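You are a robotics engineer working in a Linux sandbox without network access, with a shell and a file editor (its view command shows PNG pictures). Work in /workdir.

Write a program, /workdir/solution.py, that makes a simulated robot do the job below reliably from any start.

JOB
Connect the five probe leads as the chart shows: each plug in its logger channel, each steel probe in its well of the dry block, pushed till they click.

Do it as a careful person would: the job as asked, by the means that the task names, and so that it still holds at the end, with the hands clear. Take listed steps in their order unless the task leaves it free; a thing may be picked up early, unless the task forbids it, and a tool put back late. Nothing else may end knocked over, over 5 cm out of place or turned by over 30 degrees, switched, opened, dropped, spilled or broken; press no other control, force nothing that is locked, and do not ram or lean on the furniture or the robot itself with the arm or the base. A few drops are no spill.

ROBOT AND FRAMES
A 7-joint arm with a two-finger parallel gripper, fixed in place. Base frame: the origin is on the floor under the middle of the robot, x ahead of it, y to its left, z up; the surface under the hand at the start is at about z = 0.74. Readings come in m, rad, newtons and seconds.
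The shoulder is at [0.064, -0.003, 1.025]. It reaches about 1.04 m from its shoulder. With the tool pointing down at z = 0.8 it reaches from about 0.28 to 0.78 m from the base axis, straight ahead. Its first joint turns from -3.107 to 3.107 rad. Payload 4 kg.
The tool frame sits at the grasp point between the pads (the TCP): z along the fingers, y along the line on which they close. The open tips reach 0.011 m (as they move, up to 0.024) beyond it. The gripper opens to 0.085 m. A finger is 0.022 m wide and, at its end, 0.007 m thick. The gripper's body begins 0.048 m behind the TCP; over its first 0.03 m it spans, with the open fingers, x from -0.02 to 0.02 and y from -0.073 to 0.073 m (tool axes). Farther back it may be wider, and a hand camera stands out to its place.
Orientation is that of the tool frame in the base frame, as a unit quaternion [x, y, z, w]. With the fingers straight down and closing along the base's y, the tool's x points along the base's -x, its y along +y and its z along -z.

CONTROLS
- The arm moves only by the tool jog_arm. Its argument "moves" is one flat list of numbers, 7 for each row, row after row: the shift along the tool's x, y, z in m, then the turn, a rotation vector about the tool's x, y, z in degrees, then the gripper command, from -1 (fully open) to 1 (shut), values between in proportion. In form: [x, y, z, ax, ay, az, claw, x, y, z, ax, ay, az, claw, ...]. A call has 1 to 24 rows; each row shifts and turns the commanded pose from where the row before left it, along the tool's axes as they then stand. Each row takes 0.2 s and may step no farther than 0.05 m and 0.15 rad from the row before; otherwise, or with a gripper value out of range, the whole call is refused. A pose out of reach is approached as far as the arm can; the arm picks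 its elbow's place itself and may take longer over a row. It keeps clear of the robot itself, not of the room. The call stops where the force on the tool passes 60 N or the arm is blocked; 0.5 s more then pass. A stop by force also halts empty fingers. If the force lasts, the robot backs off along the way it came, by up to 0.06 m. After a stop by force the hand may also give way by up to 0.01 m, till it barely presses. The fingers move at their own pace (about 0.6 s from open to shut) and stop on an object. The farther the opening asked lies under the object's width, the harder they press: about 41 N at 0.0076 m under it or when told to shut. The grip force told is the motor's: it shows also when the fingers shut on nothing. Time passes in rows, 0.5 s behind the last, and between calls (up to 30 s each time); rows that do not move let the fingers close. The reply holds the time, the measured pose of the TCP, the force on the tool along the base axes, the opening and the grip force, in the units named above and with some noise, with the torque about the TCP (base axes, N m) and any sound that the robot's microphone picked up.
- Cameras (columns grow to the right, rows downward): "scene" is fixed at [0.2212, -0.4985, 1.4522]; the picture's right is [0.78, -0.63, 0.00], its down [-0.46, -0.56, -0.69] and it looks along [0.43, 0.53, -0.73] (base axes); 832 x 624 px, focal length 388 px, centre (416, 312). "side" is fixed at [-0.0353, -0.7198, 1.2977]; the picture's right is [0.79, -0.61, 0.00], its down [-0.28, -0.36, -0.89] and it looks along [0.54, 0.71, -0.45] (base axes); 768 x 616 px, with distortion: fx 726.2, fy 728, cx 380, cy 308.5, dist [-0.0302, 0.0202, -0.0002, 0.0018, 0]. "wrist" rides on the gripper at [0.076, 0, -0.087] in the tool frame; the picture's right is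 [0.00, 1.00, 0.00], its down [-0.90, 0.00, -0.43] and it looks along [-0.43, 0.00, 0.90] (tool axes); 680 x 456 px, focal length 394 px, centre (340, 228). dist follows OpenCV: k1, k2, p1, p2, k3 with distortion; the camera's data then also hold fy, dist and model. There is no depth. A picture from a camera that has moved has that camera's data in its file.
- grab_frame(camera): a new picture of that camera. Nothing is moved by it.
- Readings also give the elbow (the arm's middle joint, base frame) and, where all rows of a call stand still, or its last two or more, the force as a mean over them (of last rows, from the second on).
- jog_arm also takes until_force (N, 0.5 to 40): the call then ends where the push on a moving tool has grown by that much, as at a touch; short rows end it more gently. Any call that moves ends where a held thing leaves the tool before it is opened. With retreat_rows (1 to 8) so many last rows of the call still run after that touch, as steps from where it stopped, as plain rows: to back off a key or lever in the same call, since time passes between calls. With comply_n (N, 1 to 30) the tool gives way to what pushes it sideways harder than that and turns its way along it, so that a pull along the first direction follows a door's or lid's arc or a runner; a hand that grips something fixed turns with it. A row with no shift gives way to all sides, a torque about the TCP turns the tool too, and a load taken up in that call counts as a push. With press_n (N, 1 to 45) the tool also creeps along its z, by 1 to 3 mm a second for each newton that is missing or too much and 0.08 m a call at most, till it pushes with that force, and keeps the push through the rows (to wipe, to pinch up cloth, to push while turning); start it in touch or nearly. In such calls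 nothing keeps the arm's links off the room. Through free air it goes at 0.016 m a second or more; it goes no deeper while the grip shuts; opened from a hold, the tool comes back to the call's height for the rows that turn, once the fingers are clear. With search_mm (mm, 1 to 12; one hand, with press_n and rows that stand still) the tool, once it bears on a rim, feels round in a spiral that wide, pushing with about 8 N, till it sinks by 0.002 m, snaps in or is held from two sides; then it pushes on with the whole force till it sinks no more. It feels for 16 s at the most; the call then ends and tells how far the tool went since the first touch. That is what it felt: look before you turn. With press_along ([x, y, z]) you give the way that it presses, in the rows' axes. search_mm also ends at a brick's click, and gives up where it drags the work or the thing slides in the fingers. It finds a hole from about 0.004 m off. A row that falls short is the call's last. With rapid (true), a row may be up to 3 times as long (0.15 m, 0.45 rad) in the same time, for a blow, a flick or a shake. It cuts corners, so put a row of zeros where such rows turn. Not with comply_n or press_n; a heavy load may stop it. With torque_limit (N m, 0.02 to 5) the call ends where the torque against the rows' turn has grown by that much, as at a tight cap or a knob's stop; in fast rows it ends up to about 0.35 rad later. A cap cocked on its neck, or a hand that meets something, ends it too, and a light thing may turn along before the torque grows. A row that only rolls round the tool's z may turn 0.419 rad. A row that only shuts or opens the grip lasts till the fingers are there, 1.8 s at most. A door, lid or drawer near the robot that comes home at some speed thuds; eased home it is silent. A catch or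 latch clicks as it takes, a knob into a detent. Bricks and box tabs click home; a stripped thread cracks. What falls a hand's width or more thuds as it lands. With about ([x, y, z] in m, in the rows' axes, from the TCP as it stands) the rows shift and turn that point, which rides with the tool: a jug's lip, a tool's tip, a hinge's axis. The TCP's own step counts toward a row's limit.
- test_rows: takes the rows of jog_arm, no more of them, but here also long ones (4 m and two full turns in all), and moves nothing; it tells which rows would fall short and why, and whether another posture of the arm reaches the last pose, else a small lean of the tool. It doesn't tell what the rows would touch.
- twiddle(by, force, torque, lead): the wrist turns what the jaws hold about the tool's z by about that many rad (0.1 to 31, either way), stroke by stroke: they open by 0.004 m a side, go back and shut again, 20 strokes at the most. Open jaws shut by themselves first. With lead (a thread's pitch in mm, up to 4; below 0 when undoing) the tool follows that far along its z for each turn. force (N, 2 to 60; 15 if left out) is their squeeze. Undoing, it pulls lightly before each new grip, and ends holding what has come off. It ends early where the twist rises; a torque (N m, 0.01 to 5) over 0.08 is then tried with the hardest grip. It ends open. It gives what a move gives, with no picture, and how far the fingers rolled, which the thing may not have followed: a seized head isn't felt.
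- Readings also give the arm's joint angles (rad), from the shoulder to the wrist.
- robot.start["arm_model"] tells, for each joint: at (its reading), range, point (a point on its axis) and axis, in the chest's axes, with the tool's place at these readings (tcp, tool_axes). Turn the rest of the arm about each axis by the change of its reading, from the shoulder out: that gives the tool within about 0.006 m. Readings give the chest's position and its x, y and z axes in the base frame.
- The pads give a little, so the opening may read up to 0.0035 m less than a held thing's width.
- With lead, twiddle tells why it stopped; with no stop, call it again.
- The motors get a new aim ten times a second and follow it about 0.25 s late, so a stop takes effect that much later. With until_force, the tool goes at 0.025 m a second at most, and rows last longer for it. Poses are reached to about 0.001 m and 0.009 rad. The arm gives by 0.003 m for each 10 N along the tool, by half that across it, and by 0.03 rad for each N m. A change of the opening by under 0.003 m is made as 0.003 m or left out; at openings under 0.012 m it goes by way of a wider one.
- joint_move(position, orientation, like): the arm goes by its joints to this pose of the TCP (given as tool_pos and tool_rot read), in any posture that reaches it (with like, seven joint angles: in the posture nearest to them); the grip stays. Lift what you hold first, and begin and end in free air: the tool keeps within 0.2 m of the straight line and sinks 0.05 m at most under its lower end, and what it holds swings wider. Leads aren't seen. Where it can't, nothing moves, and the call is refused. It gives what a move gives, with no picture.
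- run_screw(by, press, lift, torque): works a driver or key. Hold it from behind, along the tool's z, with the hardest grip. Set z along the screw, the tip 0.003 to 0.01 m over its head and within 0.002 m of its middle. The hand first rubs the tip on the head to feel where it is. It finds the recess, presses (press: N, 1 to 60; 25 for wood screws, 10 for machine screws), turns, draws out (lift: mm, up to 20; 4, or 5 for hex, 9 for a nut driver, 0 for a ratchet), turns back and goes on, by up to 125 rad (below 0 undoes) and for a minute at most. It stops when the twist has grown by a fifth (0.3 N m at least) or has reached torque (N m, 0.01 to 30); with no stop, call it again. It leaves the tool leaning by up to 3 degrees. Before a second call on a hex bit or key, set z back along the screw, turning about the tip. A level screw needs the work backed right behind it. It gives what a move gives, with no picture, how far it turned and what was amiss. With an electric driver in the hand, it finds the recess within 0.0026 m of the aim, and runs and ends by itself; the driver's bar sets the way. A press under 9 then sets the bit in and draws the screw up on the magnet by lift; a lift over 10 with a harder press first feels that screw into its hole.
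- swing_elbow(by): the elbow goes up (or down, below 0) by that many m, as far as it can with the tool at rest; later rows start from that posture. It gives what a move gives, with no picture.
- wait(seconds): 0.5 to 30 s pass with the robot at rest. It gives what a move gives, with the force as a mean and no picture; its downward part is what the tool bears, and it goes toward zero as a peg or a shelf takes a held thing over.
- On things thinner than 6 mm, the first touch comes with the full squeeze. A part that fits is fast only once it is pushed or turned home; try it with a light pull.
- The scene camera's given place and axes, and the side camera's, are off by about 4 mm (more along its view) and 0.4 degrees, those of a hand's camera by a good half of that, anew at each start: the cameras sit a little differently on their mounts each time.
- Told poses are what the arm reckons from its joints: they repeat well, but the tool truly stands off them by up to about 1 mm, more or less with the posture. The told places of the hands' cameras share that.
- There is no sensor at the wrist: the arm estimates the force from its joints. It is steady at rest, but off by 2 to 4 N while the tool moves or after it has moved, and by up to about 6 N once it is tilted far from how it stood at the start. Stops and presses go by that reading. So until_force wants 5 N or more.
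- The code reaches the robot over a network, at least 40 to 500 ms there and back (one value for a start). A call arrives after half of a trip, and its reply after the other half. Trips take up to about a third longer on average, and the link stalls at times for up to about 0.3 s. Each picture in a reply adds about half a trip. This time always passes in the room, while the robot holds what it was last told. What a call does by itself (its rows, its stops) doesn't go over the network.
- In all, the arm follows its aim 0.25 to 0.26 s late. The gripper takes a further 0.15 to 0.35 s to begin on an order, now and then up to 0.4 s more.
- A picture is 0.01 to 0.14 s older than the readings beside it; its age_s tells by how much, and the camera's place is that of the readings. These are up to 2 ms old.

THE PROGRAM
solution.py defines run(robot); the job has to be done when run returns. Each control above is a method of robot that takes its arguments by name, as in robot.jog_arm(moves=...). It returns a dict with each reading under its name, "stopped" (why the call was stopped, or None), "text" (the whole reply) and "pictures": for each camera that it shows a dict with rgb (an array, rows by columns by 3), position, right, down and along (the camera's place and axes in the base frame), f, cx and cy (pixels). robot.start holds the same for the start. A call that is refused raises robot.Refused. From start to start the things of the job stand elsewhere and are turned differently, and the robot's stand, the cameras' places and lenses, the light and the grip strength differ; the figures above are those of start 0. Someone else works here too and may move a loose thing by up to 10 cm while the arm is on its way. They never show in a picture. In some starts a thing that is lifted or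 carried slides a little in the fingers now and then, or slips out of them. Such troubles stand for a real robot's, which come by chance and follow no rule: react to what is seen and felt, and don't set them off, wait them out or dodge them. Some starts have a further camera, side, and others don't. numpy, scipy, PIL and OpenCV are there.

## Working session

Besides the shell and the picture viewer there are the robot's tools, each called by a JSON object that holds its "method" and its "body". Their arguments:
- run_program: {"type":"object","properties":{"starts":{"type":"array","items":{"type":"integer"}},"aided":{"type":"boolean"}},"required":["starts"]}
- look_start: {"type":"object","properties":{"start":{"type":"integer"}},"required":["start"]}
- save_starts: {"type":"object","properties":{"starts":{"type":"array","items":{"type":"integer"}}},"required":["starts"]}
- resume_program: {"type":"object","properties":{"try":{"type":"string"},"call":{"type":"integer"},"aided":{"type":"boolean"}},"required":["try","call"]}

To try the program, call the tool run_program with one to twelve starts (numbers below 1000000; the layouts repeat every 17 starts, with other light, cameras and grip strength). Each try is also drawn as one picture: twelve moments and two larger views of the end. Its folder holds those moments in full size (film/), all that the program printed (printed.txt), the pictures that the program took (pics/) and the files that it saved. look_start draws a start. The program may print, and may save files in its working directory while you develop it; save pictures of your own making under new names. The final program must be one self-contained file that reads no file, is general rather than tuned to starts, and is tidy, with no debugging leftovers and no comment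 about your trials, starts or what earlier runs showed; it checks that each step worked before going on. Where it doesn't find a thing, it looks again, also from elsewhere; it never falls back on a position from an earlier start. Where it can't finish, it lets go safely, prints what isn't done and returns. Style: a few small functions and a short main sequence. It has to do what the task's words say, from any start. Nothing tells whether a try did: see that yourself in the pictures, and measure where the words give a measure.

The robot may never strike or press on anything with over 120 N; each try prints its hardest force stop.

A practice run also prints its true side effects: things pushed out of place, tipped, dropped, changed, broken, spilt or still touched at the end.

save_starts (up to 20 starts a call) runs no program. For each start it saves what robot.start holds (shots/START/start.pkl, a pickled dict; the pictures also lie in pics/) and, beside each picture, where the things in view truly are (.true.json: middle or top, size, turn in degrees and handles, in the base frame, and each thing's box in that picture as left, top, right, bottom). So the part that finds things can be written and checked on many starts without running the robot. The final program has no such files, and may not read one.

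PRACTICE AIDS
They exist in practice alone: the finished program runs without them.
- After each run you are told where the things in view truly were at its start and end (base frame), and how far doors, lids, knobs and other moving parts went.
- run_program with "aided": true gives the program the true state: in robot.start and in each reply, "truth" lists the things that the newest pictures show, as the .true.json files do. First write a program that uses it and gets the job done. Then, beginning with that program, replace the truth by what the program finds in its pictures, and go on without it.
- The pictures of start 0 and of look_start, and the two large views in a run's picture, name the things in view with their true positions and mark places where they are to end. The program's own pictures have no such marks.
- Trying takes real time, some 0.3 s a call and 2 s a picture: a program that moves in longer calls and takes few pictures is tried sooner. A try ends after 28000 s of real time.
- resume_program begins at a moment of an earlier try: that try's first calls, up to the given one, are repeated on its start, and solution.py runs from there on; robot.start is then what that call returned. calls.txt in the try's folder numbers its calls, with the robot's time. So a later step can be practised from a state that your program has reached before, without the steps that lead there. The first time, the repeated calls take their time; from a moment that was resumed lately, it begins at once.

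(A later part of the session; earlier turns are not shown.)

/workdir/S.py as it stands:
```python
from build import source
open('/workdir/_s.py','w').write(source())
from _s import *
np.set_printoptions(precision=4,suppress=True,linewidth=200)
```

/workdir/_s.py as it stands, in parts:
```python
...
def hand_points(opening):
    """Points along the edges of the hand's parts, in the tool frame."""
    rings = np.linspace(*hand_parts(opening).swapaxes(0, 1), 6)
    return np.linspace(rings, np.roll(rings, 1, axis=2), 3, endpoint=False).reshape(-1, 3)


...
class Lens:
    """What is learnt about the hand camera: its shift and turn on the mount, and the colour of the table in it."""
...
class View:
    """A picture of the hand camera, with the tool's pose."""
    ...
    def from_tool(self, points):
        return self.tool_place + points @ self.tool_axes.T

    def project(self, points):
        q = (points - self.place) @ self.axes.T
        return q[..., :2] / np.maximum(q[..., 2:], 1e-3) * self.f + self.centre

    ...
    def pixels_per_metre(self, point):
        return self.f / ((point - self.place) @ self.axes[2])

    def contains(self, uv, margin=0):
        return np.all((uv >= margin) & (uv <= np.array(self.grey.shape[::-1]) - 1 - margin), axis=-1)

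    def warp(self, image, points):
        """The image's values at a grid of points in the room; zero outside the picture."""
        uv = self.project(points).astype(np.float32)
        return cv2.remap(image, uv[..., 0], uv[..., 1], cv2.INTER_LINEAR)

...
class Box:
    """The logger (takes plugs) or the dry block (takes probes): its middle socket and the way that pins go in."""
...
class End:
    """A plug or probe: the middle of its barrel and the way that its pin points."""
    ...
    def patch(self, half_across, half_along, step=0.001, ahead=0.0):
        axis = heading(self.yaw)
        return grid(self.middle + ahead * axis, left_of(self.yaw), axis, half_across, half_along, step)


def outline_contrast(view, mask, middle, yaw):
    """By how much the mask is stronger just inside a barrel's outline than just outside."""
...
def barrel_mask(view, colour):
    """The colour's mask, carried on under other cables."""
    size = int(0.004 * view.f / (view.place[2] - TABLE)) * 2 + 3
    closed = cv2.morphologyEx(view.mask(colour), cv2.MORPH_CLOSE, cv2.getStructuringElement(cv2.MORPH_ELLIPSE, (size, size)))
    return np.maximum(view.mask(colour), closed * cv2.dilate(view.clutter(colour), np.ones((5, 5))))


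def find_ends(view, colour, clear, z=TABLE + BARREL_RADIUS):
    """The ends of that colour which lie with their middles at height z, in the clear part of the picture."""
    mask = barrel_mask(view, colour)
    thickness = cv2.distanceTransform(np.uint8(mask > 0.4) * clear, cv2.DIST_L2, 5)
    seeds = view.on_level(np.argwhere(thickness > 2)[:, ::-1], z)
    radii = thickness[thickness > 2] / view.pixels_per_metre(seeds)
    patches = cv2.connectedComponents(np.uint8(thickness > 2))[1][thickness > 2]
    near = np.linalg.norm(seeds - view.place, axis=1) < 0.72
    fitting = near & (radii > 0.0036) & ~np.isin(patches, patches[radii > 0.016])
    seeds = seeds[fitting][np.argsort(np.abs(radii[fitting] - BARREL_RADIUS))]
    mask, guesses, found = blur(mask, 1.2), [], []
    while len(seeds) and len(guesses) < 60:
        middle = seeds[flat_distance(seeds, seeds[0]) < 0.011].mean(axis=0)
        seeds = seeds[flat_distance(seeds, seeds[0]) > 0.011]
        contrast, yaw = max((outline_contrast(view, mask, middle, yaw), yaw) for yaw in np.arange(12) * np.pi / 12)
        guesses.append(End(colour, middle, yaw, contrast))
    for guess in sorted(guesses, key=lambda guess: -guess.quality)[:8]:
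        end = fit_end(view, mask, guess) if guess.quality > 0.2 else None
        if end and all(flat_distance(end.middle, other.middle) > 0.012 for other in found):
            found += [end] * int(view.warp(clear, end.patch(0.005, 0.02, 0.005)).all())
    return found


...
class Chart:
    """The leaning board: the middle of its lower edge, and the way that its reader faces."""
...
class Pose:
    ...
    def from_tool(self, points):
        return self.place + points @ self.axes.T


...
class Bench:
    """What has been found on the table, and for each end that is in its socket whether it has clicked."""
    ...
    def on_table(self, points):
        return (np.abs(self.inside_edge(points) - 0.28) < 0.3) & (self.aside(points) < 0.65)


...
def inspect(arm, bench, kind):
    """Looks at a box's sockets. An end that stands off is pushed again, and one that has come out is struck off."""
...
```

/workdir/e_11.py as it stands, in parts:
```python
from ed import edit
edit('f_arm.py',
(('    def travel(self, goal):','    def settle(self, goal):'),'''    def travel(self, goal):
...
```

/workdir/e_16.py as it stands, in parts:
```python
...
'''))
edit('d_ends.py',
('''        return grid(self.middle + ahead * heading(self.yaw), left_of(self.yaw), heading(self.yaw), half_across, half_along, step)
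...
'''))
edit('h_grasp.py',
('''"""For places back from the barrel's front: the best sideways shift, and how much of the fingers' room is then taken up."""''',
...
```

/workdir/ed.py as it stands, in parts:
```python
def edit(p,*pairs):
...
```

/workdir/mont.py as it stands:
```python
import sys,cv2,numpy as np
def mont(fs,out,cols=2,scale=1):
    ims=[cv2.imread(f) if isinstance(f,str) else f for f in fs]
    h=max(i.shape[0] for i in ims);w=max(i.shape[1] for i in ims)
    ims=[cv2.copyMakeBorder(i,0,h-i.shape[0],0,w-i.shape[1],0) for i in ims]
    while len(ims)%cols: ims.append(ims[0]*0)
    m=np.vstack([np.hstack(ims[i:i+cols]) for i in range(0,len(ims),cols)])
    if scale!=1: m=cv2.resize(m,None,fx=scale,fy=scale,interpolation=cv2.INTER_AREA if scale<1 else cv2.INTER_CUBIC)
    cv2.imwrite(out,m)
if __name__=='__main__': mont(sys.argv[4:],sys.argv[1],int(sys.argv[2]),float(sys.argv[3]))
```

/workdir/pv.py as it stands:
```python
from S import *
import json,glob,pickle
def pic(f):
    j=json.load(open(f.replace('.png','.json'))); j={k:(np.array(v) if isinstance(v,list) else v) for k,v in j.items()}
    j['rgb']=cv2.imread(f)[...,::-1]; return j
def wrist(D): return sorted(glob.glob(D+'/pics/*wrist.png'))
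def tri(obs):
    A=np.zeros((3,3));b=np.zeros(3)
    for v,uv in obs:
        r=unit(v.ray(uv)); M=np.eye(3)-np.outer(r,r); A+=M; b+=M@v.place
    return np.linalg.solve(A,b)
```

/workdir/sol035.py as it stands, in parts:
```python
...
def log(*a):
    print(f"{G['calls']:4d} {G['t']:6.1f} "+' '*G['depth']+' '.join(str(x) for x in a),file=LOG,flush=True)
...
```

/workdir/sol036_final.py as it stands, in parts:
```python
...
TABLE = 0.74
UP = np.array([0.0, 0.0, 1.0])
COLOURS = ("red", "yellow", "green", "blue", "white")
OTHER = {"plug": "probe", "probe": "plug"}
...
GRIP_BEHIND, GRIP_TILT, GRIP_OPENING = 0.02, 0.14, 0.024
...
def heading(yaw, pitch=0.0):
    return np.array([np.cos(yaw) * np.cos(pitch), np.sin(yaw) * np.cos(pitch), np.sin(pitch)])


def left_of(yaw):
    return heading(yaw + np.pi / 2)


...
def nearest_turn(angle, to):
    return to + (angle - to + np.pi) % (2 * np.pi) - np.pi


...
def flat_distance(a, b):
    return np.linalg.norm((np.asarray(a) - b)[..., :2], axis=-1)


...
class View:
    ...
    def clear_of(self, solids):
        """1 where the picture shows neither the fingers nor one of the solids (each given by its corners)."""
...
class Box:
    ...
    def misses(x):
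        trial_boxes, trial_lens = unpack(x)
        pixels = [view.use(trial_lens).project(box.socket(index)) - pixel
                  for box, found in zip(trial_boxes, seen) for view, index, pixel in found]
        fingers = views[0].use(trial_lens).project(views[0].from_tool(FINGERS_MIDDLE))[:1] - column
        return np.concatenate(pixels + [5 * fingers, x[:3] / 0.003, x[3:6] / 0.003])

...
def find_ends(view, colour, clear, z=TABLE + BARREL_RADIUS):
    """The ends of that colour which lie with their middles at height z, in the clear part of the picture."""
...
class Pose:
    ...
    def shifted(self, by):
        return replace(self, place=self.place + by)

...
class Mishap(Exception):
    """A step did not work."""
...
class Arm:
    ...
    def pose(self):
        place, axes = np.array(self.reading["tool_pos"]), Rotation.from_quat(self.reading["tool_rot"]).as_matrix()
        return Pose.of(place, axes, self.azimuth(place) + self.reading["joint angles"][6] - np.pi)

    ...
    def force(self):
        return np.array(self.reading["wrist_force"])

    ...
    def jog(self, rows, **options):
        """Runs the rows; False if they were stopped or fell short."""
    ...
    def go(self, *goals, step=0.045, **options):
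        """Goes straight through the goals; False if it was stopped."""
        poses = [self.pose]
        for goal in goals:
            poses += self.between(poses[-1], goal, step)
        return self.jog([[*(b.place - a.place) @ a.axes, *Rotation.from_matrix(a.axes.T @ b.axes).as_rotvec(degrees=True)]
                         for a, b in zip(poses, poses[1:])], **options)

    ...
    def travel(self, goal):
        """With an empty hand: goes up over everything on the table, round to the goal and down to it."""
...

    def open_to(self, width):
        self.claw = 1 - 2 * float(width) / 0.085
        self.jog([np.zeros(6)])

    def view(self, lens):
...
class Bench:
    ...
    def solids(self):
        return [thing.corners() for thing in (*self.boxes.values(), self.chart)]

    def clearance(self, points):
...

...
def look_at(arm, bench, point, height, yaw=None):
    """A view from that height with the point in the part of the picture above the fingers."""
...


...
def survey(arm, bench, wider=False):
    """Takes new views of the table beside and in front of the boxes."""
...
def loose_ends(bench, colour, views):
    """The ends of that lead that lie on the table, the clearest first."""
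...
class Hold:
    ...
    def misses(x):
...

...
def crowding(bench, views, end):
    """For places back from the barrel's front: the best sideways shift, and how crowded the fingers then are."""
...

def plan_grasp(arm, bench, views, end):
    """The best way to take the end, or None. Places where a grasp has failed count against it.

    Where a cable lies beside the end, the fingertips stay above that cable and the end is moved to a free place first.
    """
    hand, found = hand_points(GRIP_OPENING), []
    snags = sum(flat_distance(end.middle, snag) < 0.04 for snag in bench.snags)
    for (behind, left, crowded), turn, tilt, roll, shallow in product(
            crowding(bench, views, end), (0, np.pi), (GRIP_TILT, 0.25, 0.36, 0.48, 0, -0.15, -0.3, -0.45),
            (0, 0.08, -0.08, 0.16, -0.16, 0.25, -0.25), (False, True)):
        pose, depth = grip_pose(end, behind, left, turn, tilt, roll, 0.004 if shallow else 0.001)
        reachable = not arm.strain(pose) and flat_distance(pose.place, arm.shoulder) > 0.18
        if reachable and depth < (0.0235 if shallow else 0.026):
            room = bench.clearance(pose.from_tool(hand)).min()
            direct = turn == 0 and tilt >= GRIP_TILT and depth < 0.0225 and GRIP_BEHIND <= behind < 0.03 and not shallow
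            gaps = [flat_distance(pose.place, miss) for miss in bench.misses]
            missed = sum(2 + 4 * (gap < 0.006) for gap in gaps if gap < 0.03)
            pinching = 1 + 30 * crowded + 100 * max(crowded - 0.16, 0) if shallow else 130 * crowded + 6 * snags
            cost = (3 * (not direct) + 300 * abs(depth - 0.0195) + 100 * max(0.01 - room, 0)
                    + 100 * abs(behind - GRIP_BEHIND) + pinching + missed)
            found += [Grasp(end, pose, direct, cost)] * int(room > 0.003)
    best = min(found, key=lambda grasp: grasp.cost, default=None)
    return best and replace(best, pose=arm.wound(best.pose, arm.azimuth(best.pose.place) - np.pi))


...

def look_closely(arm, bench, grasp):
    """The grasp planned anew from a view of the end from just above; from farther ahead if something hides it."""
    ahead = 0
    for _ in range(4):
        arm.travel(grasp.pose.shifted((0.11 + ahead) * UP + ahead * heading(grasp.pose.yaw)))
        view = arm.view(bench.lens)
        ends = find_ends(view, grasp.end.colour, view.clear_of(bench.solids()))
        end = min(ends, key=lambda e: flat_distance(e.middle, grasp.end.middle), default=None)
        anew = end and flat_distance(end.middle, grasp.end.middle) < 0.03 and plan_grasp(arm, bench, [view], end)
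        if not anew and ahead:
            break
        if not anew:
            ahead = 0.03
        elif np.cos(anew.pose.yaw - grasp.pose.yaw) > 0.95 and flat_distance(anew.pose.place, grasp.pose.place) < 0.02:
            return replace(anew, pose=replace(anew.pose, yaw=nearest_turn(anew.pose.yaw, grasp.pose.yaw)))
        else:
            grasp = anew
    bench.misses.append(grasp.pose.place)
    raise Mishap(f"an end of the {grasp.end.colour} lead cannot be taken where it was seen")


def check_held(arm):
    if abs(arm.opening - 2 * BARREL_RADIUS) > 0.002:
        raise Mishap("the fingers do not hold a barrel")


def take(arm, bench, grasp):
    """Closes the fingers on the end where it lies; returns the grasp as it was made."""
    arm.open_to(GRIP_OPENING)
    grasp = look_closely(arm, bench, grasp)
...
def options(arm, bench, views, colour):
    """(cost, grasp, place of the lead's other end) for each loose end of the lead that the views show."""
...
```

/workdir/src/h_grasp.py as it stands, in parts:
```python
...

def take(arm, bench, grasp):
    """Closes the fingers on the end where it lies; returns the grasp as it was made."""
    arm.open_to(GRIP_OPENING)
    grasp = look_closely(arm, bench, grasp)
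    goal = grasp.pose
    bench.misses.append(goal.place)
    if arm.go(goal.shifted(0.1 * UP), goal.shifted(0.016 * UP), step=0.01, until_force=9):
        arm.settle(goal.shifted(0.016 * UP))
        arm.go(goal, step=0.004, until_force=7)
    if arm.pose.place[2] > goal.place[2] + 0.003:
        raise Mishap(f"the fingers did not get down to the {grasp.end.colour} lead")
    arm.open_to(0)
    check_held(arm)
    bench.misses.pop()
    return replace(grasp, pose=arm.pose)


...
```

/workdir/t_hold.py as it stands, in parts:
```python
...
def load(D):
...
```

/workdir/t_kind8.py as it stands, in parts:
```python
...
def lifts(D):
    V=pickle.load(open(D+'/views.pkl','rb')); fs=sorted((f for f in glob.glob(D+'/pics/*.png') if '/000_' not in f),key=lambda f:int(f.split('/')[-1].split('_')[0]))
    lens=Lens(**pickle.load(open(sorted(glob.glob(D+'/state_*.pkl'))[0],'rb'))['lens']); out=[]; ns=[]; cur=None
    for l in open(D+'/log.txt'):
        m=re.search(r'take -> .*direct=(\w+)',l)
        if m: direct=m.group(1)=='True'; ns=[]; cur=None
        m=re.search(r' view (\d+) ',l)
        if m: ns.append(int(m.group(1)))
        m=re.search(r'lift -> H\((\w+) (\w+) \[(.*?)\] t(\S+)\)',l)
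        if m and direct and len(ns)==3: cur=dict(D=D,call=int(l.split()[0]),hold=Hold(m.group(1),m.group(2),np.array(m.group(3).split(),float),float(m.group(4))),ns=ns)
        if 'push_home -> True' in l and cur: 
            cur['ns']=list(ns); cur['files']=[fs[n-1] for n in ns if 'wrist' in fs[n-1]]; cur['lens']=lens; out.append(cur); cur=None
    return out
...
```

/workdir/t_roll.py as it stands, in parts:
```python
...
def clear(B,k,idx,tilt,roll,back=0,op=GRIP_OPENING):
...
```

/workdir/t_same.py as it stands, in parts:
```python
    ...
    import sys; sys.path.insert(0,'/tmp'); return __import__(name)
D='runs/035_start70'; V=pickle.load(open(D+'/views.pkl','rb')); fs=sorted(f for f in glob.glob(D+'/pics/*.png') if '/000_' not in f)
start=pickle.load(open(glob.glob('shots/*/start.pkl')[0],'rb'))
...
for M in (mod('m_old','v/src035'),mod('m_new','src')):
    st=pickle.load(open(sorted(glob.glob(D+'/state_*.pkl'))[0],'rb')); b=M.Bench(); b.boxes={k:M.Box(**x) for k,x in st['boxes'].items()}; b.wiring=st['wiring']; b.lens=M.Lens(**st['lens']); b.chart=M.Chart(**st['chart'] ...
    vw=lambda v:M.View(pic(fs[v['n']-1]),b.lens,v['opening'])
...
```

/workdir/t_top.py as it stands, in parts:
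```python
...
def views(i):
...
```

View /workdir/v/a.png

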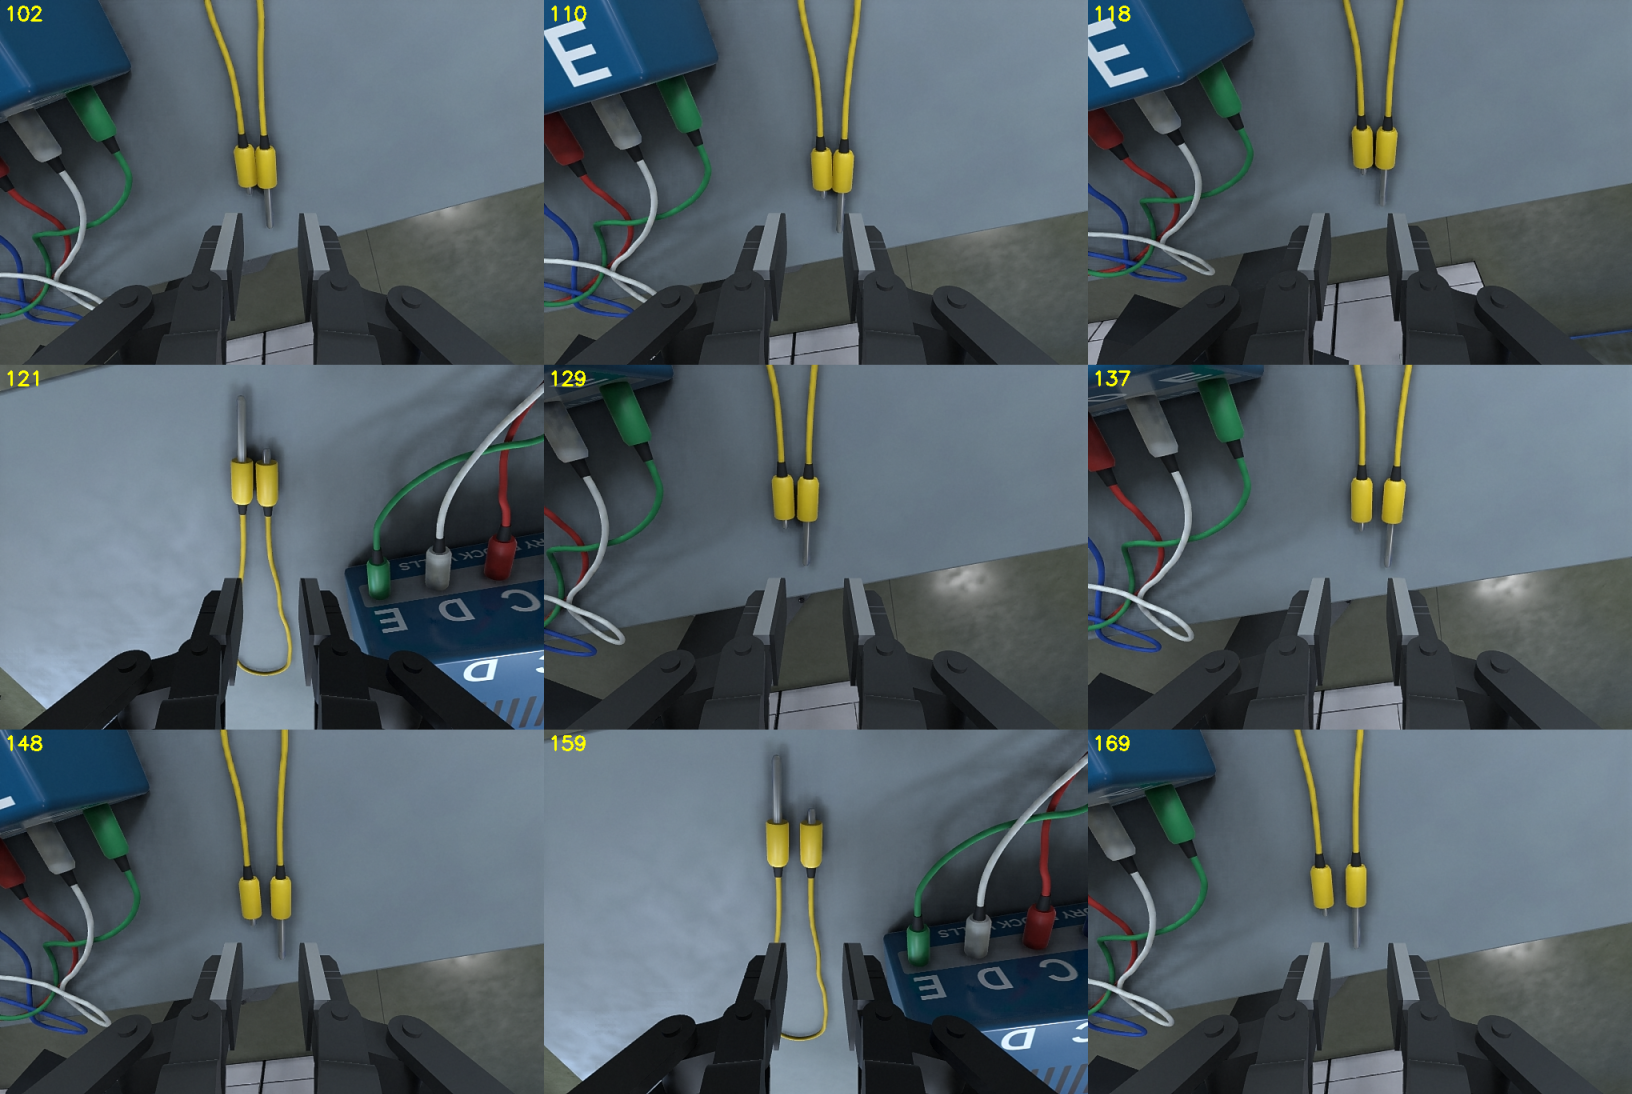

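```bash
cd /workdir && cp -r src v/src036
cat > e_17.py <<'E'
from ed import edit
edit('f_arm.py',
('''    def open_to(self, width):
        self.claw = 1 - 2 * float(width) / 0.085
        self.jog([np.zeros(6)])
''','''    def open_to(self, width, **options):
        self.claw = 1 - 2 * float(width) / 0.085
        self.jog([np.zeros(6)], **options)
'''))
edit('h_grasp.py',
('def plan_grasp(arm, bench, views, end):','def plan_grasp(arm, bench, views, end, turns=(0, np.pi)):'),
('crowding(bench, views, end), (0, np.pi), (GRIP_TILT','crowding(bench, views, end), turns, (GRIP_TILT'),
(('def look_closely(','def check_held('),'''def look_closely(arm, bench, grasp):
    """The grasp planned anew from a view of the end from just above; from farther ahead if something hides it.

    The hand turns round for a better grasp once at the most.
    """
    ahead, first_yaw = 0, grasp.pose.yaw
    for _ in range(4):
        arm.travel(grasp.pose.shifted((0.11 + ahead) * UP + ahead * heading(grasp.pose.yaw)))
        view = arm.view(bench.lens)
        ends = find_ends(view, grasp.end.colour, view.clear_of(bench.solids()))
        end = min(ends, key=lambda e: flat_distance(e.middle, grasp.end.middle), default=None)
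        anew = None
        if end and flat_distance(end.middle, grasp.end.middle) < 0.03:
            turns = [turn for turn in (0, np.pi) if min(np.cos(end.yaw + turn - first_yaw), 0) * np.cos(grasp.pose.yaw - first_yaw) != 0
                     or np.cos(grasp.pose.yaw - first_yaw) > 0]
            anew = plan_grasp(arm, bench, [view], end, turns)
        if not anew and ahead:
            break
        if not anew:
            ahead = 0.03
        elif np.cos(anew.pose.yaw - grasp.pose.yaw) > 0.95 and flat_distance(anew.pose.place, grasp.pose.place) < 0.02:
            return replace(anew, pose=replace(anew.pose, yaw=nearest_turn(anew.pose.yaw, grasp.pose.yaw)))
        else:
            grasp = anew
    bench.misses.append(grasp.pose.place)
    raise Mishap(f"an end of the {grasp.end.colour} lead cannot be taken where it was seen")


'''))
E
mkdir -p exp; cat > exp/touch.py <<'E'
def gap_now(arm,bench,colour,at):
    v=look_at(arm,bench,at,TABLE+0.16); T=G['truth']
    a,b=(np.array(T[f'{colour} {k}']['centre'])-(0.015*heading(np.radians(T[f'{colour} {k}']['yaw']-90)) if k=='probe' else 0) for k in OTHER)
    return round(1000*abs((a-b)@left_of(np.radians(T[f'{colour} plug']['yaw']-90))),1)
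def connect_all(arm,bench):
    survey(arm,bench); out=[]; n=0
    for colour in COLOURS:
        ends=loose_ends(bench,colour,bench.views)[:2]
        if len(ends)<2 or min(bench.clearance(e.middle) for e in ends)<0.07 or max(flat_distance(e.middle,arm.shoulder) for e in ends)>0.68: continue
        g=plan_grasp(arm,bench,bench.views,ends[0])
        if not g or g.cost>5 or n>2: continue
        try:
            arm.open_to(GRIP_OPENING); g=look_closely(arm,bench,g); a=g.end; b=ends[1]
            side=left_of(a.yaw)*np.sign((b.middle-a.middle)@left_of(a.yaw)); d=(b.middle-a.middle)@side
            arm.open_to(0); p=g.pose.shifted(-0.018*side+0.001*UP+0.005*heading(a.yaw))
            arm.go(p.shifted(0.05*UP),p,step=0.01); arm.go(p.shifted((d-0.007)*side),step=0.004); arm.go(arm.pose.shifted(-0.003*side),arm.pose.shifted(0.1*UP-0.003*side))
            arm.open_to(GRIP_OPENING); r=[colour,gap_now(arm,bench,colour,b.middle)]; mode=n%3; n+=1
            for k in range(3):
                o=options(arm,bench,[look_at(arm,bench,b.middle,TABLE+0.27)],colour)
                g=min(o,key=lambda x:x[0])[1]; bench.misses.clear()
                try:
                    take(arm,bench,g); r.append('TAKEN'); arm.open_to(GRIP_OPENING); arm.go(arm.pose.shifted(0.1*UP)); break
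                except Mishap as m:
                    r.append(str(m)[4:20]+' z%.0f'%((arm.pose.place[2]-TABLE)*1000))
                    if 'get down' in str(m):
                        if mode==0: arm.open_to(0.055,press_n=6)
                        elif mode==1: arm.open_to(0.055)
                        else:
                            arm.claw=1-2*0.055/0.085; arm.jog([[0,0,0.002,0,0,0]]*3)
                        r.append(f'm{mode} F{arm.force[2]:.0f} z%.0f'%((arm.pose.place[2]-TABLE)*1000))
                    else: arm.open_to(GRIP_OPENING)
                    arm.go(arm.pose.shifted(0.1*UP)); arm.open_to(GRIP_OPENING); r.append(gap_now(arm,bench,colour,b.middle))
            print(r)
        except (Mishap,ValueError) as m: print(colour,m)
E
python3 - <<'E'
from ed import edit
edit('f_arm.py',
('''    def open_to(self, width):
        self.claw = 1 - 2 * float(width) / 0.085
        self.jog([np.zeros(6)])
''','''    def open_to(self, width, **options):
        self.claw = 1 - 2 * float(width) / 0.085
        self.jog([np.zeros(6)], **options)
'''))
edit('h_grasp.py',
('def plan_grasp(arm, bench, views, end):','def plan_grasp(arm, bench, views, end, facing=None):'),
('''    """The best way to take the end, or None. Places where a grasp has failed count against it.
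''','''    """The best way to take the end, or None; if facing is given, with the hand that way round.
'''),
('''    Where a cable lies beside the end, the fingertips stay above that cable and the end is moved to a free place first.
''','''    Places where a grasp has failed count against it. Where a cable lies beside the end, the fingertips stay above
    that cable and the end is moved to a free place first.
'''),
('''    for (behind, left, crowded), turn, tilt''','''    turns = [turn for turn in (0, np.pi) if facing is None or np.cos(end.yaw + turn - facing) > 0]
    for (behind, left, crowded), turn, tilt'''),
('crowding(bench, views, end), (0, np.pi), (GRIP_TILT','crowding(bench, views, end), turns, (GRIP_TILT'),
('''    ahead = 0
    for _ in range(4):''','''    ahead, first_yaw = 0, grasp.pose.yaw
    for _ in range(4):'''),
('''        anew = end and flat_distance(end.middle, grasp.end.middle) < 0.03 and plan_grasp(arm, bench, [view], end)
''','''        turned_round = np.cos(grasp.pose.yaw - first_yaw) < 0
        anew = (end and flat_distance(end.middle, grasp.end.middle) < 0.03
                and plan_grasp(arm, bench, [view], end, grasp.pose.yaw if turned_round else None))
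'''))
E
rm e_17.py; python3 build.py dbg.py exp/touch.py; grep -n "def plan_grasp" -A14 src/h_grasp.py
```

```text
32:def plan_grasp(arm, bench, views, end, facing=None):
33-    """The best way to take the end, or None; if facing is given, with the hand that way round.
34-
35-    Places where a grasp has failed count against it. Where a cable lies beside the end, the fingertips stay above
36-    that cable and the end is moved to a free place first.
37-    """
38-    hand, found = hand_points(GRIP_OPENING), []
39-    snags = sum(flat_distance(end.middle, snag) < 0.04 for snag in bench.snags)
40-    turns = [turn for turn in (0, np.pi) if facing is None or np.cos(end.yaw + turn - facing) > 0]
41-    for (behind, left, crowded), turn, tilt, roll, shallow in product(
42-            crowding(bench, views, end), turns, (GRIP_TILT, 0.25, 0.36, 0.48, 0, -0.15, -0.3, -0.45),
43-            (0, 0.08, -0.08, 0.16, -0.16, 0.25, -0.25), (False, True)):
44-        pose, depth = grip_pose(end, behind, left, turn, tilt, roll, 0.004 if shallow else 0.001)
45-        reachable = not arm.strain(pose) and flat_distance(pose.place, arm.shoulder) > 0.18
46-        if reachable and depth < (0.0235 if shallow else 0.026):
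```

{"method": "run_program", "body": {"starts": [4,10,12], "aided": true}}

```text
start 4: the program ran to its end; ended at 414 s after 204 calls; force stops 0; side effects: none; picture: runs/037_start4/film.png
truly, at the start (base frame, m): red lead middle [0.494, 0.196, 0.743]; red plug middle [0.363, 0.193, 0.747], turned -80.0 degrees; red probe middle [0.355, 0.151, 0.747], turned -80.0 degrees; yellow lead middle [0.502, -0.364, 0.743]; yellow plug middle [0.371, -0.357, 0.747], turned -84.0 degrees; yellow probe middle [0.36, -0.399, 0.747], turned -84.0 degrees; green lead middle [0.602, 0.412, 0.743]; green plug middle [0.471, 0.405, 0.747], turned -78.0 degrees; green probe middle [0.464, 0.363, 0.747], turned -78.0 degrees; blue lead middle [0.656, -0.466, 0.743]; blue plug middle [0.528, -0.44, 0.747], turned -93.0 degrees; blue probe middle [0.511, -0.48, 0.747], turned -93.0 degrees; white lead middle [0.456, 0.345, 0.743]; white plug middle [0.33, 0.31, 0.747], turned -66.0 degrees; white probe middle [0.333, 0.268, 0.747], turned -66.0 degrees; probe logger middle [0.511, 0.057, 0.783], turned -83.0 degrees
truly, at the end (base frame, m): red lead middle [0.493, 0.199, 0.743]; red plug middle [0.362, 0.2, 0.747], turned -84.0 degrees; red probe middle [0.352, 0.168, 0.747], turned -85.0 degrees; yellow lead middle [0.5, -0.358, 0.743]; yellow plug middle [0.37, -0.346, 0.747], turned -89.0 degrees; yellow probe middle [0.356, -0.377, 0.747], turned -90.0 degrees; green lead middle [0.598, 0.419, 0.743]; green plug middle [0.467, 0.417, 0.747], turned -81.0 degrees; green probe middle [0.46, 0.371, 0.747], turned -74.0 degrees; blue lead middle [0.656, -0.466, 0.743]; blue plug middle [0.528, -0.44, 0.747], turned -93.0 degrees; blue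 probe middle [0.511, -0.48, 0.747], turned -93.0 degrees; white lead middle [0.453, 0.353, 0.743]; white plug middle [0.331, 0.311, 0.747], turned -58.0 degrees; white probe middle [0.333, 0.268, 0.747], turned -66.0 degrees; probe logger middle [0.511, 0.057, 0.783], turned -83.0 degrees
['red', np.float64(14.7), 'fingers did not  z38', 'm0 F4 z35', np.float64(29.1), 'TAKEN']
['yellow', np.float64(13.8), 'fingers did not  z38', 'm1 F-0 z38', np.float64(18.0), 'fingers did not  z36', 'm1 F0 z36', np.float64(25.3), 'TAKEN']
['green', np.float64(18.0), 'fingers did not  z37', 'm2 F8 z34', np.float64(22.3), 'fingers did not  z32', 'm2 F10 z28', np.float64(39.4), 'TAKEN']
Not connected: red plug, red probe, yellow plug, yellow probe, green plug, green probe, blue plug, blue probe, white plug, white probe.
 calls 204 pics 46 t 414.1 real 324 cpu 35

start 10: the program ran to its end; ended at 274 s after 122 calls; force stops 0; side effects: none; picture: runs/037_start10/film.png
truly, at the start (base frame, m): red lead middle [0.506, 0.207, 0.743]; red plug middle [0.38, 0.175, 0.747], turned -67.0 degrees; red probe middle [0.381, 0.132, 0.747], turned -67.0 degrees; yellow lead middle [0.478, -0.385, 0.743]; yellow plug middle [0.368, -0.315, 0.747], turned -114.0 degrees; yellow probe middle [0.338, -0.345, 0.747], turned -114.0 degrees; green lead middle [0.469, 0.423, 0.743]; green plug middle [0.34, 0.405, 0.747], turned -73.0 degrees; green probe middle [0.337, 0.362, 0.747], turned -73.0 degrees; blue lead middle [0.628, -0.457, 0.743]; blue plug middle [0.507, -0.408, 0.748], turned -103.0 degrees; blue probe middle [0.483, -0.443, 0.747], turned -103.0 degrees; white lead middle [0.628, 0.33, 0.743]; white plug middle [0.498, 0.322, 0.747], turned -78.0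 degrees; white probe middle [0.492, 0.28, 0.747], turned -78.0 degrees; probe logger middle [0.496, 0.056, 0.783], turned -92.0 degrees
truly, at the end (base frame, m): red lead middle [0.506, 0.207, 0.743]; red plug middle [0.38, 0.175, 0.747], turned -67.0 degrees; red probe middle [0.381, 0.132, 0.747], turned -67.0 degrees; yellow lead middle [0.478, -0.385, 0.743]; yellow plug middle [0.368, -0.315, 0.747], turned -114.0 degrees; yellow probe middle [0.338, -0.345, 0.747], turned -114.0 degrees; green lead middle [0.466, 0.43, 0.743]; green plug middle [0.338, 0.412, 0.747], turned -78.0 degrees; green probe middle [0.327, 0.395, 0.747], turned -78.0 degrees; blue lead middle [0.628, -0.457, 0.743]; blue plug middle [0.507, -0.408, 0.748], turned -103.0 degrees; blue probe middle [0.483, -0.443, 0.747], turned -103.0 degrees; white lead middle [0.63, 0.323, 0.743]; white plug middle [0.506, 0.29, 0.747], turned -69.0 degrees; white probe middle [0.495, 0.269, 0.748], turned -72.0 degrees; probe logger middle [0.496, 0.056, 0.783], turned -92.0 degrees
green min() iterable argument is empty
['white', np.float64(14.6), 'fingers did not  z38', 'm1 F2 z38', np.float64(14.9), 'fingers did not  z38', 'm1 F-0 z38', np.float64(15.8), 'fingers did not  z38', 'm1 F-0 z38', np.float64(16.4)]
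Not connected: red plug, red probe, yellow plug, yellow probe, green plug, green probe, blue plug, blue probe, white plug, white probe.
 calls 122 pics 31 t 273.3 real 208 cpu 28

start 12: the program ran to its end; ended at 332 s after 182 calls; force stops 0; side effects: none; picture: runs/037_start12/film.png
truly, at the start (base frame, m): red lead middle [0.278, 0.539, 0.745]; red plug middle [0.235, 0.45, 0.747], turned -49.0 degrees; red probe middle [0.25, 0.41, 0.747], turned -49.0 degrees; yellow lead middle [0.662, 0.154, 0.743]; yellow plug middle [0.541, 0.105, 0.747], turned -60.0 degrees; yellow probe middle [0.547, 0.063, 0.747], turned -60.0 degrees; green lead middle [0.21, 0.749, 0.743]; green plug middle [0.112, 0.663, 0.747], turned -39.0 degrees; green probe middle [0.133, 0.625, 0.747], turned -39.0 degrees; blue lead middle [0.744, 0.183, 0.744]; blue plug middle [0.643, 0.103, 0.747], turned -47.0 degrees; blue probe middle [0.662, 0.061, 0.747], turned -42.0 degrees; white lead middle [0.38, 0.713, 0.743]; white plug middle [0.255, 0.676, 0.747], turned -64.0 degrees; white probe middle [0.259, 0.633, 0.747], turned -64.0 degrees; probe logger middle [0.383, 0.436, 0.783], turned -46.0 degrees
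truly, at the end (base frame, m): red lead middle [0.278, 0.539, 0.745]; red plug middle [0.235, 0.45, 0.747], turned -49.0 degrees; red probe middle [0.25, 0.41, 0.747], turned -49.0 degrees; yellow lead middle [0.656, 0.163, 0.743]; yellow plug middle [0.532, 0.121, 0.747], turned -66.0 degrees; yellow probe middle [0.533, 0.088, 0.748], turned -60.0 degrees; green lead middle [0.204, 0.753, 0.743]; green plug middle [0.109, 0.666, 0.747], turned -44.0 degrees; green probe middle [0.11, 0.646, 0.747], turned -44.0 degrees; blue lead middle [0.739, 0.189, 0.744]; blue plug middle [0.625, 0.122, 0.747], turned -51.0 degrees; blue probe middle [0.639, 0.084, 0.747], turned -52.0 degrees; white lead middle [0.38, 0.713, 0.743]; white plug middle [0.255, 0.676, 0.747], turned -64.0 degrees; white probe middle [0.259, 0.633, 0.747], turned -64.0 degrees; dry block middle [0.545, 0.284, 0.791], turned -44.0 degrees
['yellow', np.float64(15.7), 'fingers did not  z37', 'm0 F2 z34', np.float64(18.2), 'fingers did not  z36', 'm0 F4 z33', np.float64(24.2), 'TAKEN']
green min() iterable argument is empty
['blue', np.float64(16.0), 'fingers did not  z38', 'm2 F2 z31', np.float64(15.9), 'fingers did not  z35', 'm2 F3 z31', np.float64(37.8), 'TAKEN']
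Not connected: red plug, red probe, yellow plug, yellow probe, green plug, green probe, blue plug, blue probe, white plug, white probe.
 calls 182 pics 41 t 332.0 real 271 cpu 32
```

```bash
cd /workdir; cat > t_touch.py <<'E'
from pv import *
import re,sys
from mont import mont
ims=[]
for D in sys.argv[1:]:
    V=pickle.load(open(D+'/views.pkl','rb')); fs=sorted(f for f in glob.glob(D+'/pics/*.png') if '/000_' not in f)
    L=open(D+'/log.txt').read(); m=re.search(r'mount=array\(\[(.*?)\]\), table_colour=array\(\[(.*?)\]',L,re.S)
    lens=Lens(*(np.array(eval('['+g+']')) for g in m.groups()))
    for v in V[14:]:
        T=v['truth']
        for c in COLOURS:
            if c+' plug' not in T or c+' probe' not in T: continue
            a,b=(np.array(T[f'{c} {k}']['centre'])-(0.015*heading(np.radians(T[f'{c} {k}']['yaw']-90)) if k=='probe' else 0) for k in OTHER)
            if flat_distance(a,b)>0.019: continue
            w=View(pic(fs[v['n']-1]),lens,v['opening']); uv=w.project((a+b)/2)
            if not w.contains(uv,40) or not w.warp(w.clear_of([]),End(c,(a+b)/2,0).patch(0.025,0.025,0.005)).all(): continue
            E=find_ends(w,c,w.clear_of([])); mk=barrel_mask(w,c); th=cv2.distanceTransform(np.uint8(mk>0.4),cv2.DIST_L2,5)
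            x,y=np.int32(uv); r=th[y-15:y+15,x-15:x+15].max()/w.pixels_per_metre(a)
            print(D[-7:],v['n'],c,'gap %.1f ppm %.0f r %.1f'%(flat_distance(a,b)*1000,w.pixels_per_metre(a),r*1000),[('%.1f'%(min(flat_distance(e.middle,a),flat_distance(e.middle,b))*1000),'%.2f'%np.cos(e.yaw-np.radians(T[c+' plug']['yaw']-90)),int(e.quality)) for e in E if flat_distance(e.middle,a)<0.04])
            if len(E)<2 and len(ims)<6:
                P=End(c,(a+b)/2,0).patch(0.05,0.05,0.0005); ims.append(np.hstack([np.uint8(w.warp(w.rgb,P))[...,::-1],np.uint8(np.dstack([w.warp(mk,P)*255]*3))]))
mont(ims,'v/a.png',3,1)
E
python3 t_touch.py runs/037_start*
```

```text
start10 19 green gap 14.4 ppm 1587 r 15.1 []
start10 20 green gap 14.4 ppm 1093 r 15.0 []
start10 22 white gap 15.2 ppm 1584 r 7.2 [('1.8', '1.00', 790), ('1.0', '1.00', 1825)]
start10 23 green gap 14.4 ppm 1084 r 14.2 [('0.8', '1.00', 619), ('0.8', '1.00', 1010)]
start10 23 white gap 15.2 ppm 1093 r 8.2 [('1.8', '1.00', 441)]
start10 24 green gap 14.4 ppm 1441 r 13.2 [('2.4', '0.99', 1028)]
start10 24 white gap 15.2 ppm 1737 r 7.5 [('0.5', '1.00', 1392), ('1.6', '1.00', 1548)]
start10 25 white gap 15.3 ppm 1589 r 7.3 [('1.8', '1.00', 821), ('1.7', '1.00', 2192)]
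start10 26 green gap 14.4 ppm 1087 r 14.2 [('1.1', '1.00', 632), ('0.6', '1.00', 1084)]
start10 26 white gap 15.3 ppm 1097 r 7.7 [('1.7', '1.00', 668)]
start10 27 green gap 14.4 ppm 1324 r 12.1 [('1.1', '1.00', 943), ('2.0', '1.00', 926)]
start10 27 white gap 15.3 ppm 1676 r 7.2 [('1.4', '1.00', 1378), ('0.8', '1.00', 1343)]
start10 28 white gap 16.3 ppm 1583 r 7.2 [('1.6', '1.00', 807), ('1.1', '1.00', 1961)]
start10 29 green gap 14.4 ppm 1086 r 14.2 [('0.9', '1.00', 662), ('0.4', '1.00', 1020)]
start10 29 white gap 16.3 ppm 1093 r 7.3 [('1.8', '1.00', 608), ('1.5', '1.00', 1257)]
start10 31 white gap 16.7 ppm 1581 r 7.6 [('1.4', '1.00', 1171), ('1.1', '1.00', 2575)]
start12 17 yellow gap 16.3 ppm 1623 r 13.0 [('0.8', '1.00', 945)]
start12 18 yellow gap 16.3 ppm 1114 r 13.8 [('1.0', '1.00', 688), ('1.7', '1.00', 551)]
start12 19 yellow gap 16.3 ppm 1637 r 14.2 [('1.9', '1.00', 1155)]
start12 20 yellow gap 16.3 ppm 1735 r 14.1 [('1.4', '1.00', 1248), ('1.3', '1.00', 1232)]
start12 21 yellow gap 18.7 ppm 1633 r 12.6 [('1.7', '1.00', 1052), ('0.6', '1.00', 1024)]
start12 22 yellow gap 18.7 ppm 1113 r 13.5 [('1.5', '1.00', 580), ('0.9', '1.00', 652)]
start12 23 yellow gap 18.7 ppm 1633 r 12.0 [('0.6', '1.00', 1343)]
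start12 24 yellow gap 18.7 ppm 1769 r 11.0 [('1.5', '1.00', 1448), ('0.6', '1.00', 1163)]
start12 29 green gap 14.7 ppm 1598 r 14.9 [('2.1', '1.00', 919), ('2.1', '1.00', 1207)]
start12 30 green gap 14.7 ppm 1098 r 14.9 []
start12 32 blue gap 16.0 ppm 1631 r 14.9 [('0.8', '1.00', 1312), ('1.4', '1.00', 893)]
start12 33 blue gap 16.0 ppm 1119 r 15.5 [('0.9', '1.00', 561)]
start12 34 blue gap 16.0 ppm 1656 r 15.2 [('1.3', '0.99', 1262), ('1.3', '1.00', 1247)]
start12 35 blue gap 16.0 ppm 1635 r 14.8 [('0.3', '1.00', 1250), ('0.9', '1.00', 908)]
start12 36 blue gap 16.0 ppm 1116 r 15.6 [('1.1', '0.99', 567)]
start12 37 blue gap 16.0 ppm 1660 r 14.9 [('2.3', '0.99', 1261)]
start12 38 blue gap 16.0 ppm 1650 r 15.0 [('1.5', '1.00', 1412), ('1.0', '1.00', 1211)]
_start4 19 red gap 14.7 ppm 1628 r 15.2 [('1.9', '1.00', 1098), ('0.5', '1.00', 1029)]
_start4 20 red gap 14.7 ppm 1113 r 15.3 [('0.2', '1.00', 601)]
_start4 21 red gap 14.7 ppm 1683 r 15.4 [('0.2', '1.00', 1390)]
_start4 26 yellow gap 13.8 ppm 1660 r 15.4 [('2.7', '1.00', 875)]
_start4 27 yellow gap 13.8 ppm 1132 r 15.5 [('1.2', '1.00', 719), ('2.8', '1.00', 544)]
_start4 28 yellow gap 13.8 ppm 1688 r 15.4 []
_start4 29 yellow gap 13.8 ppm 1594 r 15.7 [('2.3', '1.00', 1334), ('1.7', '1.00', 1238)]
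_start4 30 yellow gap 18.1 ppm 1676 r 14.4 []
_start4 31 yellow gap 18.1 ppm 1133 r 15.3 [('1.5', '1.00', 561)]
_start4 32 yellow gap 18.1 ppm 1793 r 13.4 [('0.9', '1.00', 1579)]
_start4 33 yellow gap 18.1 ppm 1698 r 13.4 [('1.3', '1.00', 1583), ('2.1', '1.00', 1303)]
_start4 38 green gap 18.0 ppm 1636 r 7.9 [('1.0', '1.00', 1615), ('1.2', '1.00', 1780)]
_start4 39 green gap 18.0 ppm 1117 r 8.2 [('1.2', '1.00', 969), ('1.3', '0.99', 1303)]
_start4 40 green gap 18.0 ppm 1791 r 7.8 [('0.2', '1.00', 1842), ('0.3', '1.00', 2068)]
```

View /workdir/v/a.png

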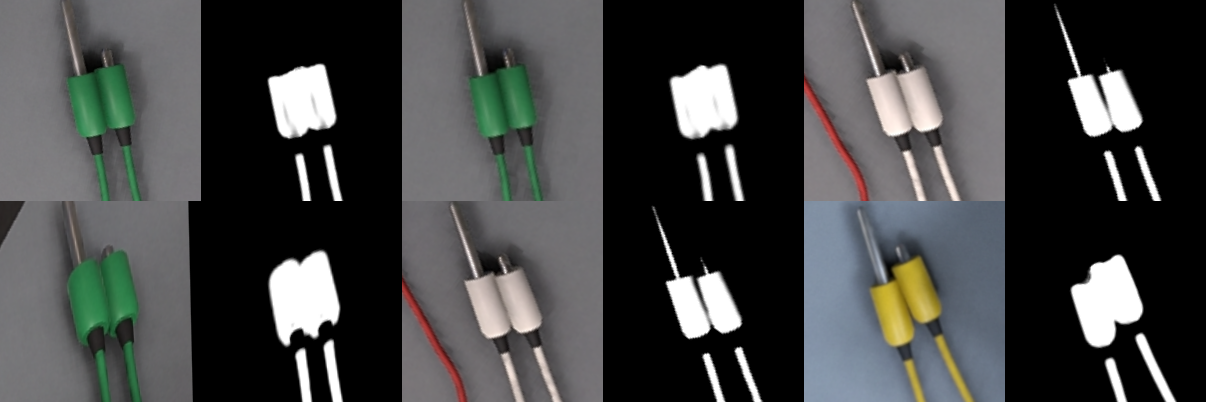

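```bash
cd /workdir && cat > t_touch2.py <<'E'
from pv import *
import re,sys,time,inspect,_s
src=inspect.getsource(_s.find_ends)
def variant(*subs):
    s=src
    for a,b in subs: assert a in s,a; s=s.replace(a,b)
    d=dict(vars(_s)); exec(s,d); return d['find_ends']
A=[('''        middle = seeds[flat_distance(seeds, seeds[0]) < 0.011].mean(axis=0)
''','''        middles = [seeds[flat_distance(seeds, seeds[0]) < reach].mean(axis=0) for reach in (0.011, 0.003)]
'''),(src[src.index('        contrast, yaw = max('):src.index('    for guess in sorted')],
'''        tried = [End(colour, m, yaw, outline_contrast(view, mask, m, yaw)) for m in middles for yaw in np.arange(12) * np.pi / 12]
        guesses.append(max(tried, key=lambda guess: guess.quality))
''')]
B=[('radii > 0.016','radii > 0.018')]
VAR={'old':find_ends,'B':variant(*B),'AB':variant(*A,*B)}
from collections import Counter
C={k:Counter() for k in VAR}
for D in sys.argv[2:]:
    V=pickle.load(open(D+'/views.pkl','rb')); fs=sorted(f for f in glob.glob(D+'/pics/*.png') if '/000_' not in f)
    L=open(D+'/log.txt').read(); m=re.search(r'mount=array\(\[(.*?)\]\), table_colour=array\(\[(.*?)\]',L,re.S)
    lens=Lens(*(np.array(eval('['+g+']')) for g in m.groups()))
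    try:
        st=pickle.load(open(sorted(glob.glob(D+'/state_*.pkl'))[0],'rb')); b=Bench(); b.boxes={k:Box(**x) for k,x in st['boxes'].items()}; b.chart=Chart(**st['chart']); b.edge=st['edge']
    except IndexError: b=None
    for v in V[10:]:
        if b and not({'survey','look_closely'}&set(v['stack'])): continue
        T=v['truth']; w=View(pic(fs[v['n']-1]),lens,v['opening']); clear=w.clear_of(b.solids() if b else [])
        for c in COLOURS:
            if c+' plug' not in T or c+' probe' not in T: continue
            P=[np.array(T[f'{c} {k}']['centre'])-(0.015*heading(np.radians(T[f'{c} {k}']['yaw']-90)) if k=='probe' else 0) for k in OTHER]
            touching=flat_distance(*P)<0.019
            if (sys.argv[1]=='t')!=touching or min(p[2] for p in P)>0.76: continue
            vis=[p for p in P if p[2]<0.752 and w.warp(clear,End(c,p,0).patch(0.02,0.02,0.005)).all() and np.linalg.norm(p-w.place)<0.6]
            for k,f in VAR.items():
                t=time.time(); E=f(w,c,clear); C[k]['t']+=time.time()-t
                hit=sum(any(flat_distance(e.middle,p)<0.004 for e in E) for p in vis)
                C[k]['vis']+=len(vis); C[k]['hit']+=hit; C[k]['none']+=len(vis)==2 and hit==0
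                C[k]['false']+=sum(min(flat_distance(e.middle,p) for p in P)>0.004 and max(p[2] for p in P)<0.752 and (b.on_table(e.middle) and b.clearance(e.middle)>0 if b else flat_distance(e.middle,P[0])<0.05) for e in E)
for k in C: print(k,{a:round(float(x),1) for a,x in C[k].items()})
E
python3 t_touch2.py t runs/037_start* & (sleep 3; python3 t_touch2.py n runs/027_start21 runs/027_start22 runs/027_start24 runs/027_start28 runs/027_start30); wait
```

```text
old {'t': 4.3, 'vis': 95.0, 'hit': 71.0, 'none': 5.0, 'false': 0.0}
B {'t': 3.3, 'vis': 95.0, 'hit': 71.0, 'none': 5.0, 'false': 0.0}
AB {'t': 3.8, 'vis': 95.0, 'hit': 78.0, 'none': 1.0, 'false': 0.0}
old {'t': 27.2, 'vis': 365.0, 'hit': 352.0, 'none': 1.0, 'false': 19.0}
B {'t': 23.4, 'vis': 365.0, 'hit': 352.0, 'none': 1.0, 'false': 19.0}
AB {'t': 26.7, 'vis': 365.0, 'hit': 352.0, 'none': 1.0, 'false': 19.0}
```

```bash
cd /workdir && cat > e_18.py <<'E'
from ed import edit
edit('d_ends.py',
('radii > 0.016','radii > 0.018'),
('''        middle = seeds[flat_distance(seeds, seeds[0]) < 0.011].mean(axis=0)
''','''        middles = [seeds[flat_distance(seeds, seeds[0]) < reach].mean(axis=0) for reach in (0.011, 0.003)]
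'''),
(('        contrast, yaw = max(','    for guess in sorted'),
'''        guesses.append(max((End(colour, middle, yaw, outline_contrast(view, mask, middle, yaw))
                            for middle in middles for yaw in np.arange(12) * np.pi / 12), key=lambda end: end.quality))
'''))
edit('h_grasp.py',
('def take(arm, bench, grasp):','''def roll_aside(arm, bench):
    """Opens the fingers wider under a light push, which rolls away a second end that one of them has come down on."""
    if arm.pose.place[2] < TABLE + 0.045 and bench.clearance(arm.pose.from_tool(hand_points(0.055))).min() > 0.002:
        arm.open_to(0.055, press_n=6)
    arm.go(arm.pose.shifted(0.05 * UP))


def take(arm, bench, grasp):'''),
('''        raise Mishap(f"the fingers did not get down''','''        roll_aside(arm, bench)
        raise Mishap(f"the fingers did not get down'''))
E
python3 e_18.py && cat > exp/touch2.py <<'E'
_connect_all=connect_all
def connect_all(arm,bench):
    survey(arm,bench); n=0
    for colour in COLOURS[::-1]:
        ends=loose_ends(bench,colour,bench.views)[:2]
        if len(ends)<2 or min(bench.clearance(e.middle) for e in ends)<0.07 or max(flat_distance(e.middle,arm.shoulder) for e in ends)>0.68: continue
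        g=plan_grasp(arm,bench,bench.views,ends[0])
        if not g or g.cost>5 or n>1: continue
        try:
            arm.open_to(GRIP_OPENING); g=look_closely(arm,bench,g); a=g.end; b=ends[1]
            side=left_of(a.yaw)*np.sign((b.middle-a.middle)@left_of(a.yaw)); d=(b.middle-a.middle)@side
            arm.open_to(0); p=g.pose.shifted(-0.018*side+0.001*UP+0.005*heading(a.yaw))
            arm.go(p.shifted(0.05*UP),p,step=0.01); arm.go(p.shifted((d-0.007)*side),step=0.004); arm.go(arm.pose.shifted(-0.003*side),arm.pose.shifted(0.1*UP-0.003*side))
            arm.open_to(GRIP_OPENING); n+=1; print('pushed together',colour)
        except Mishap as m: print(colour,m)
    _connect_all(arm,bench)
E
python3 build.py dbg.py exp/touch2.py
```

```text
(no output)
```

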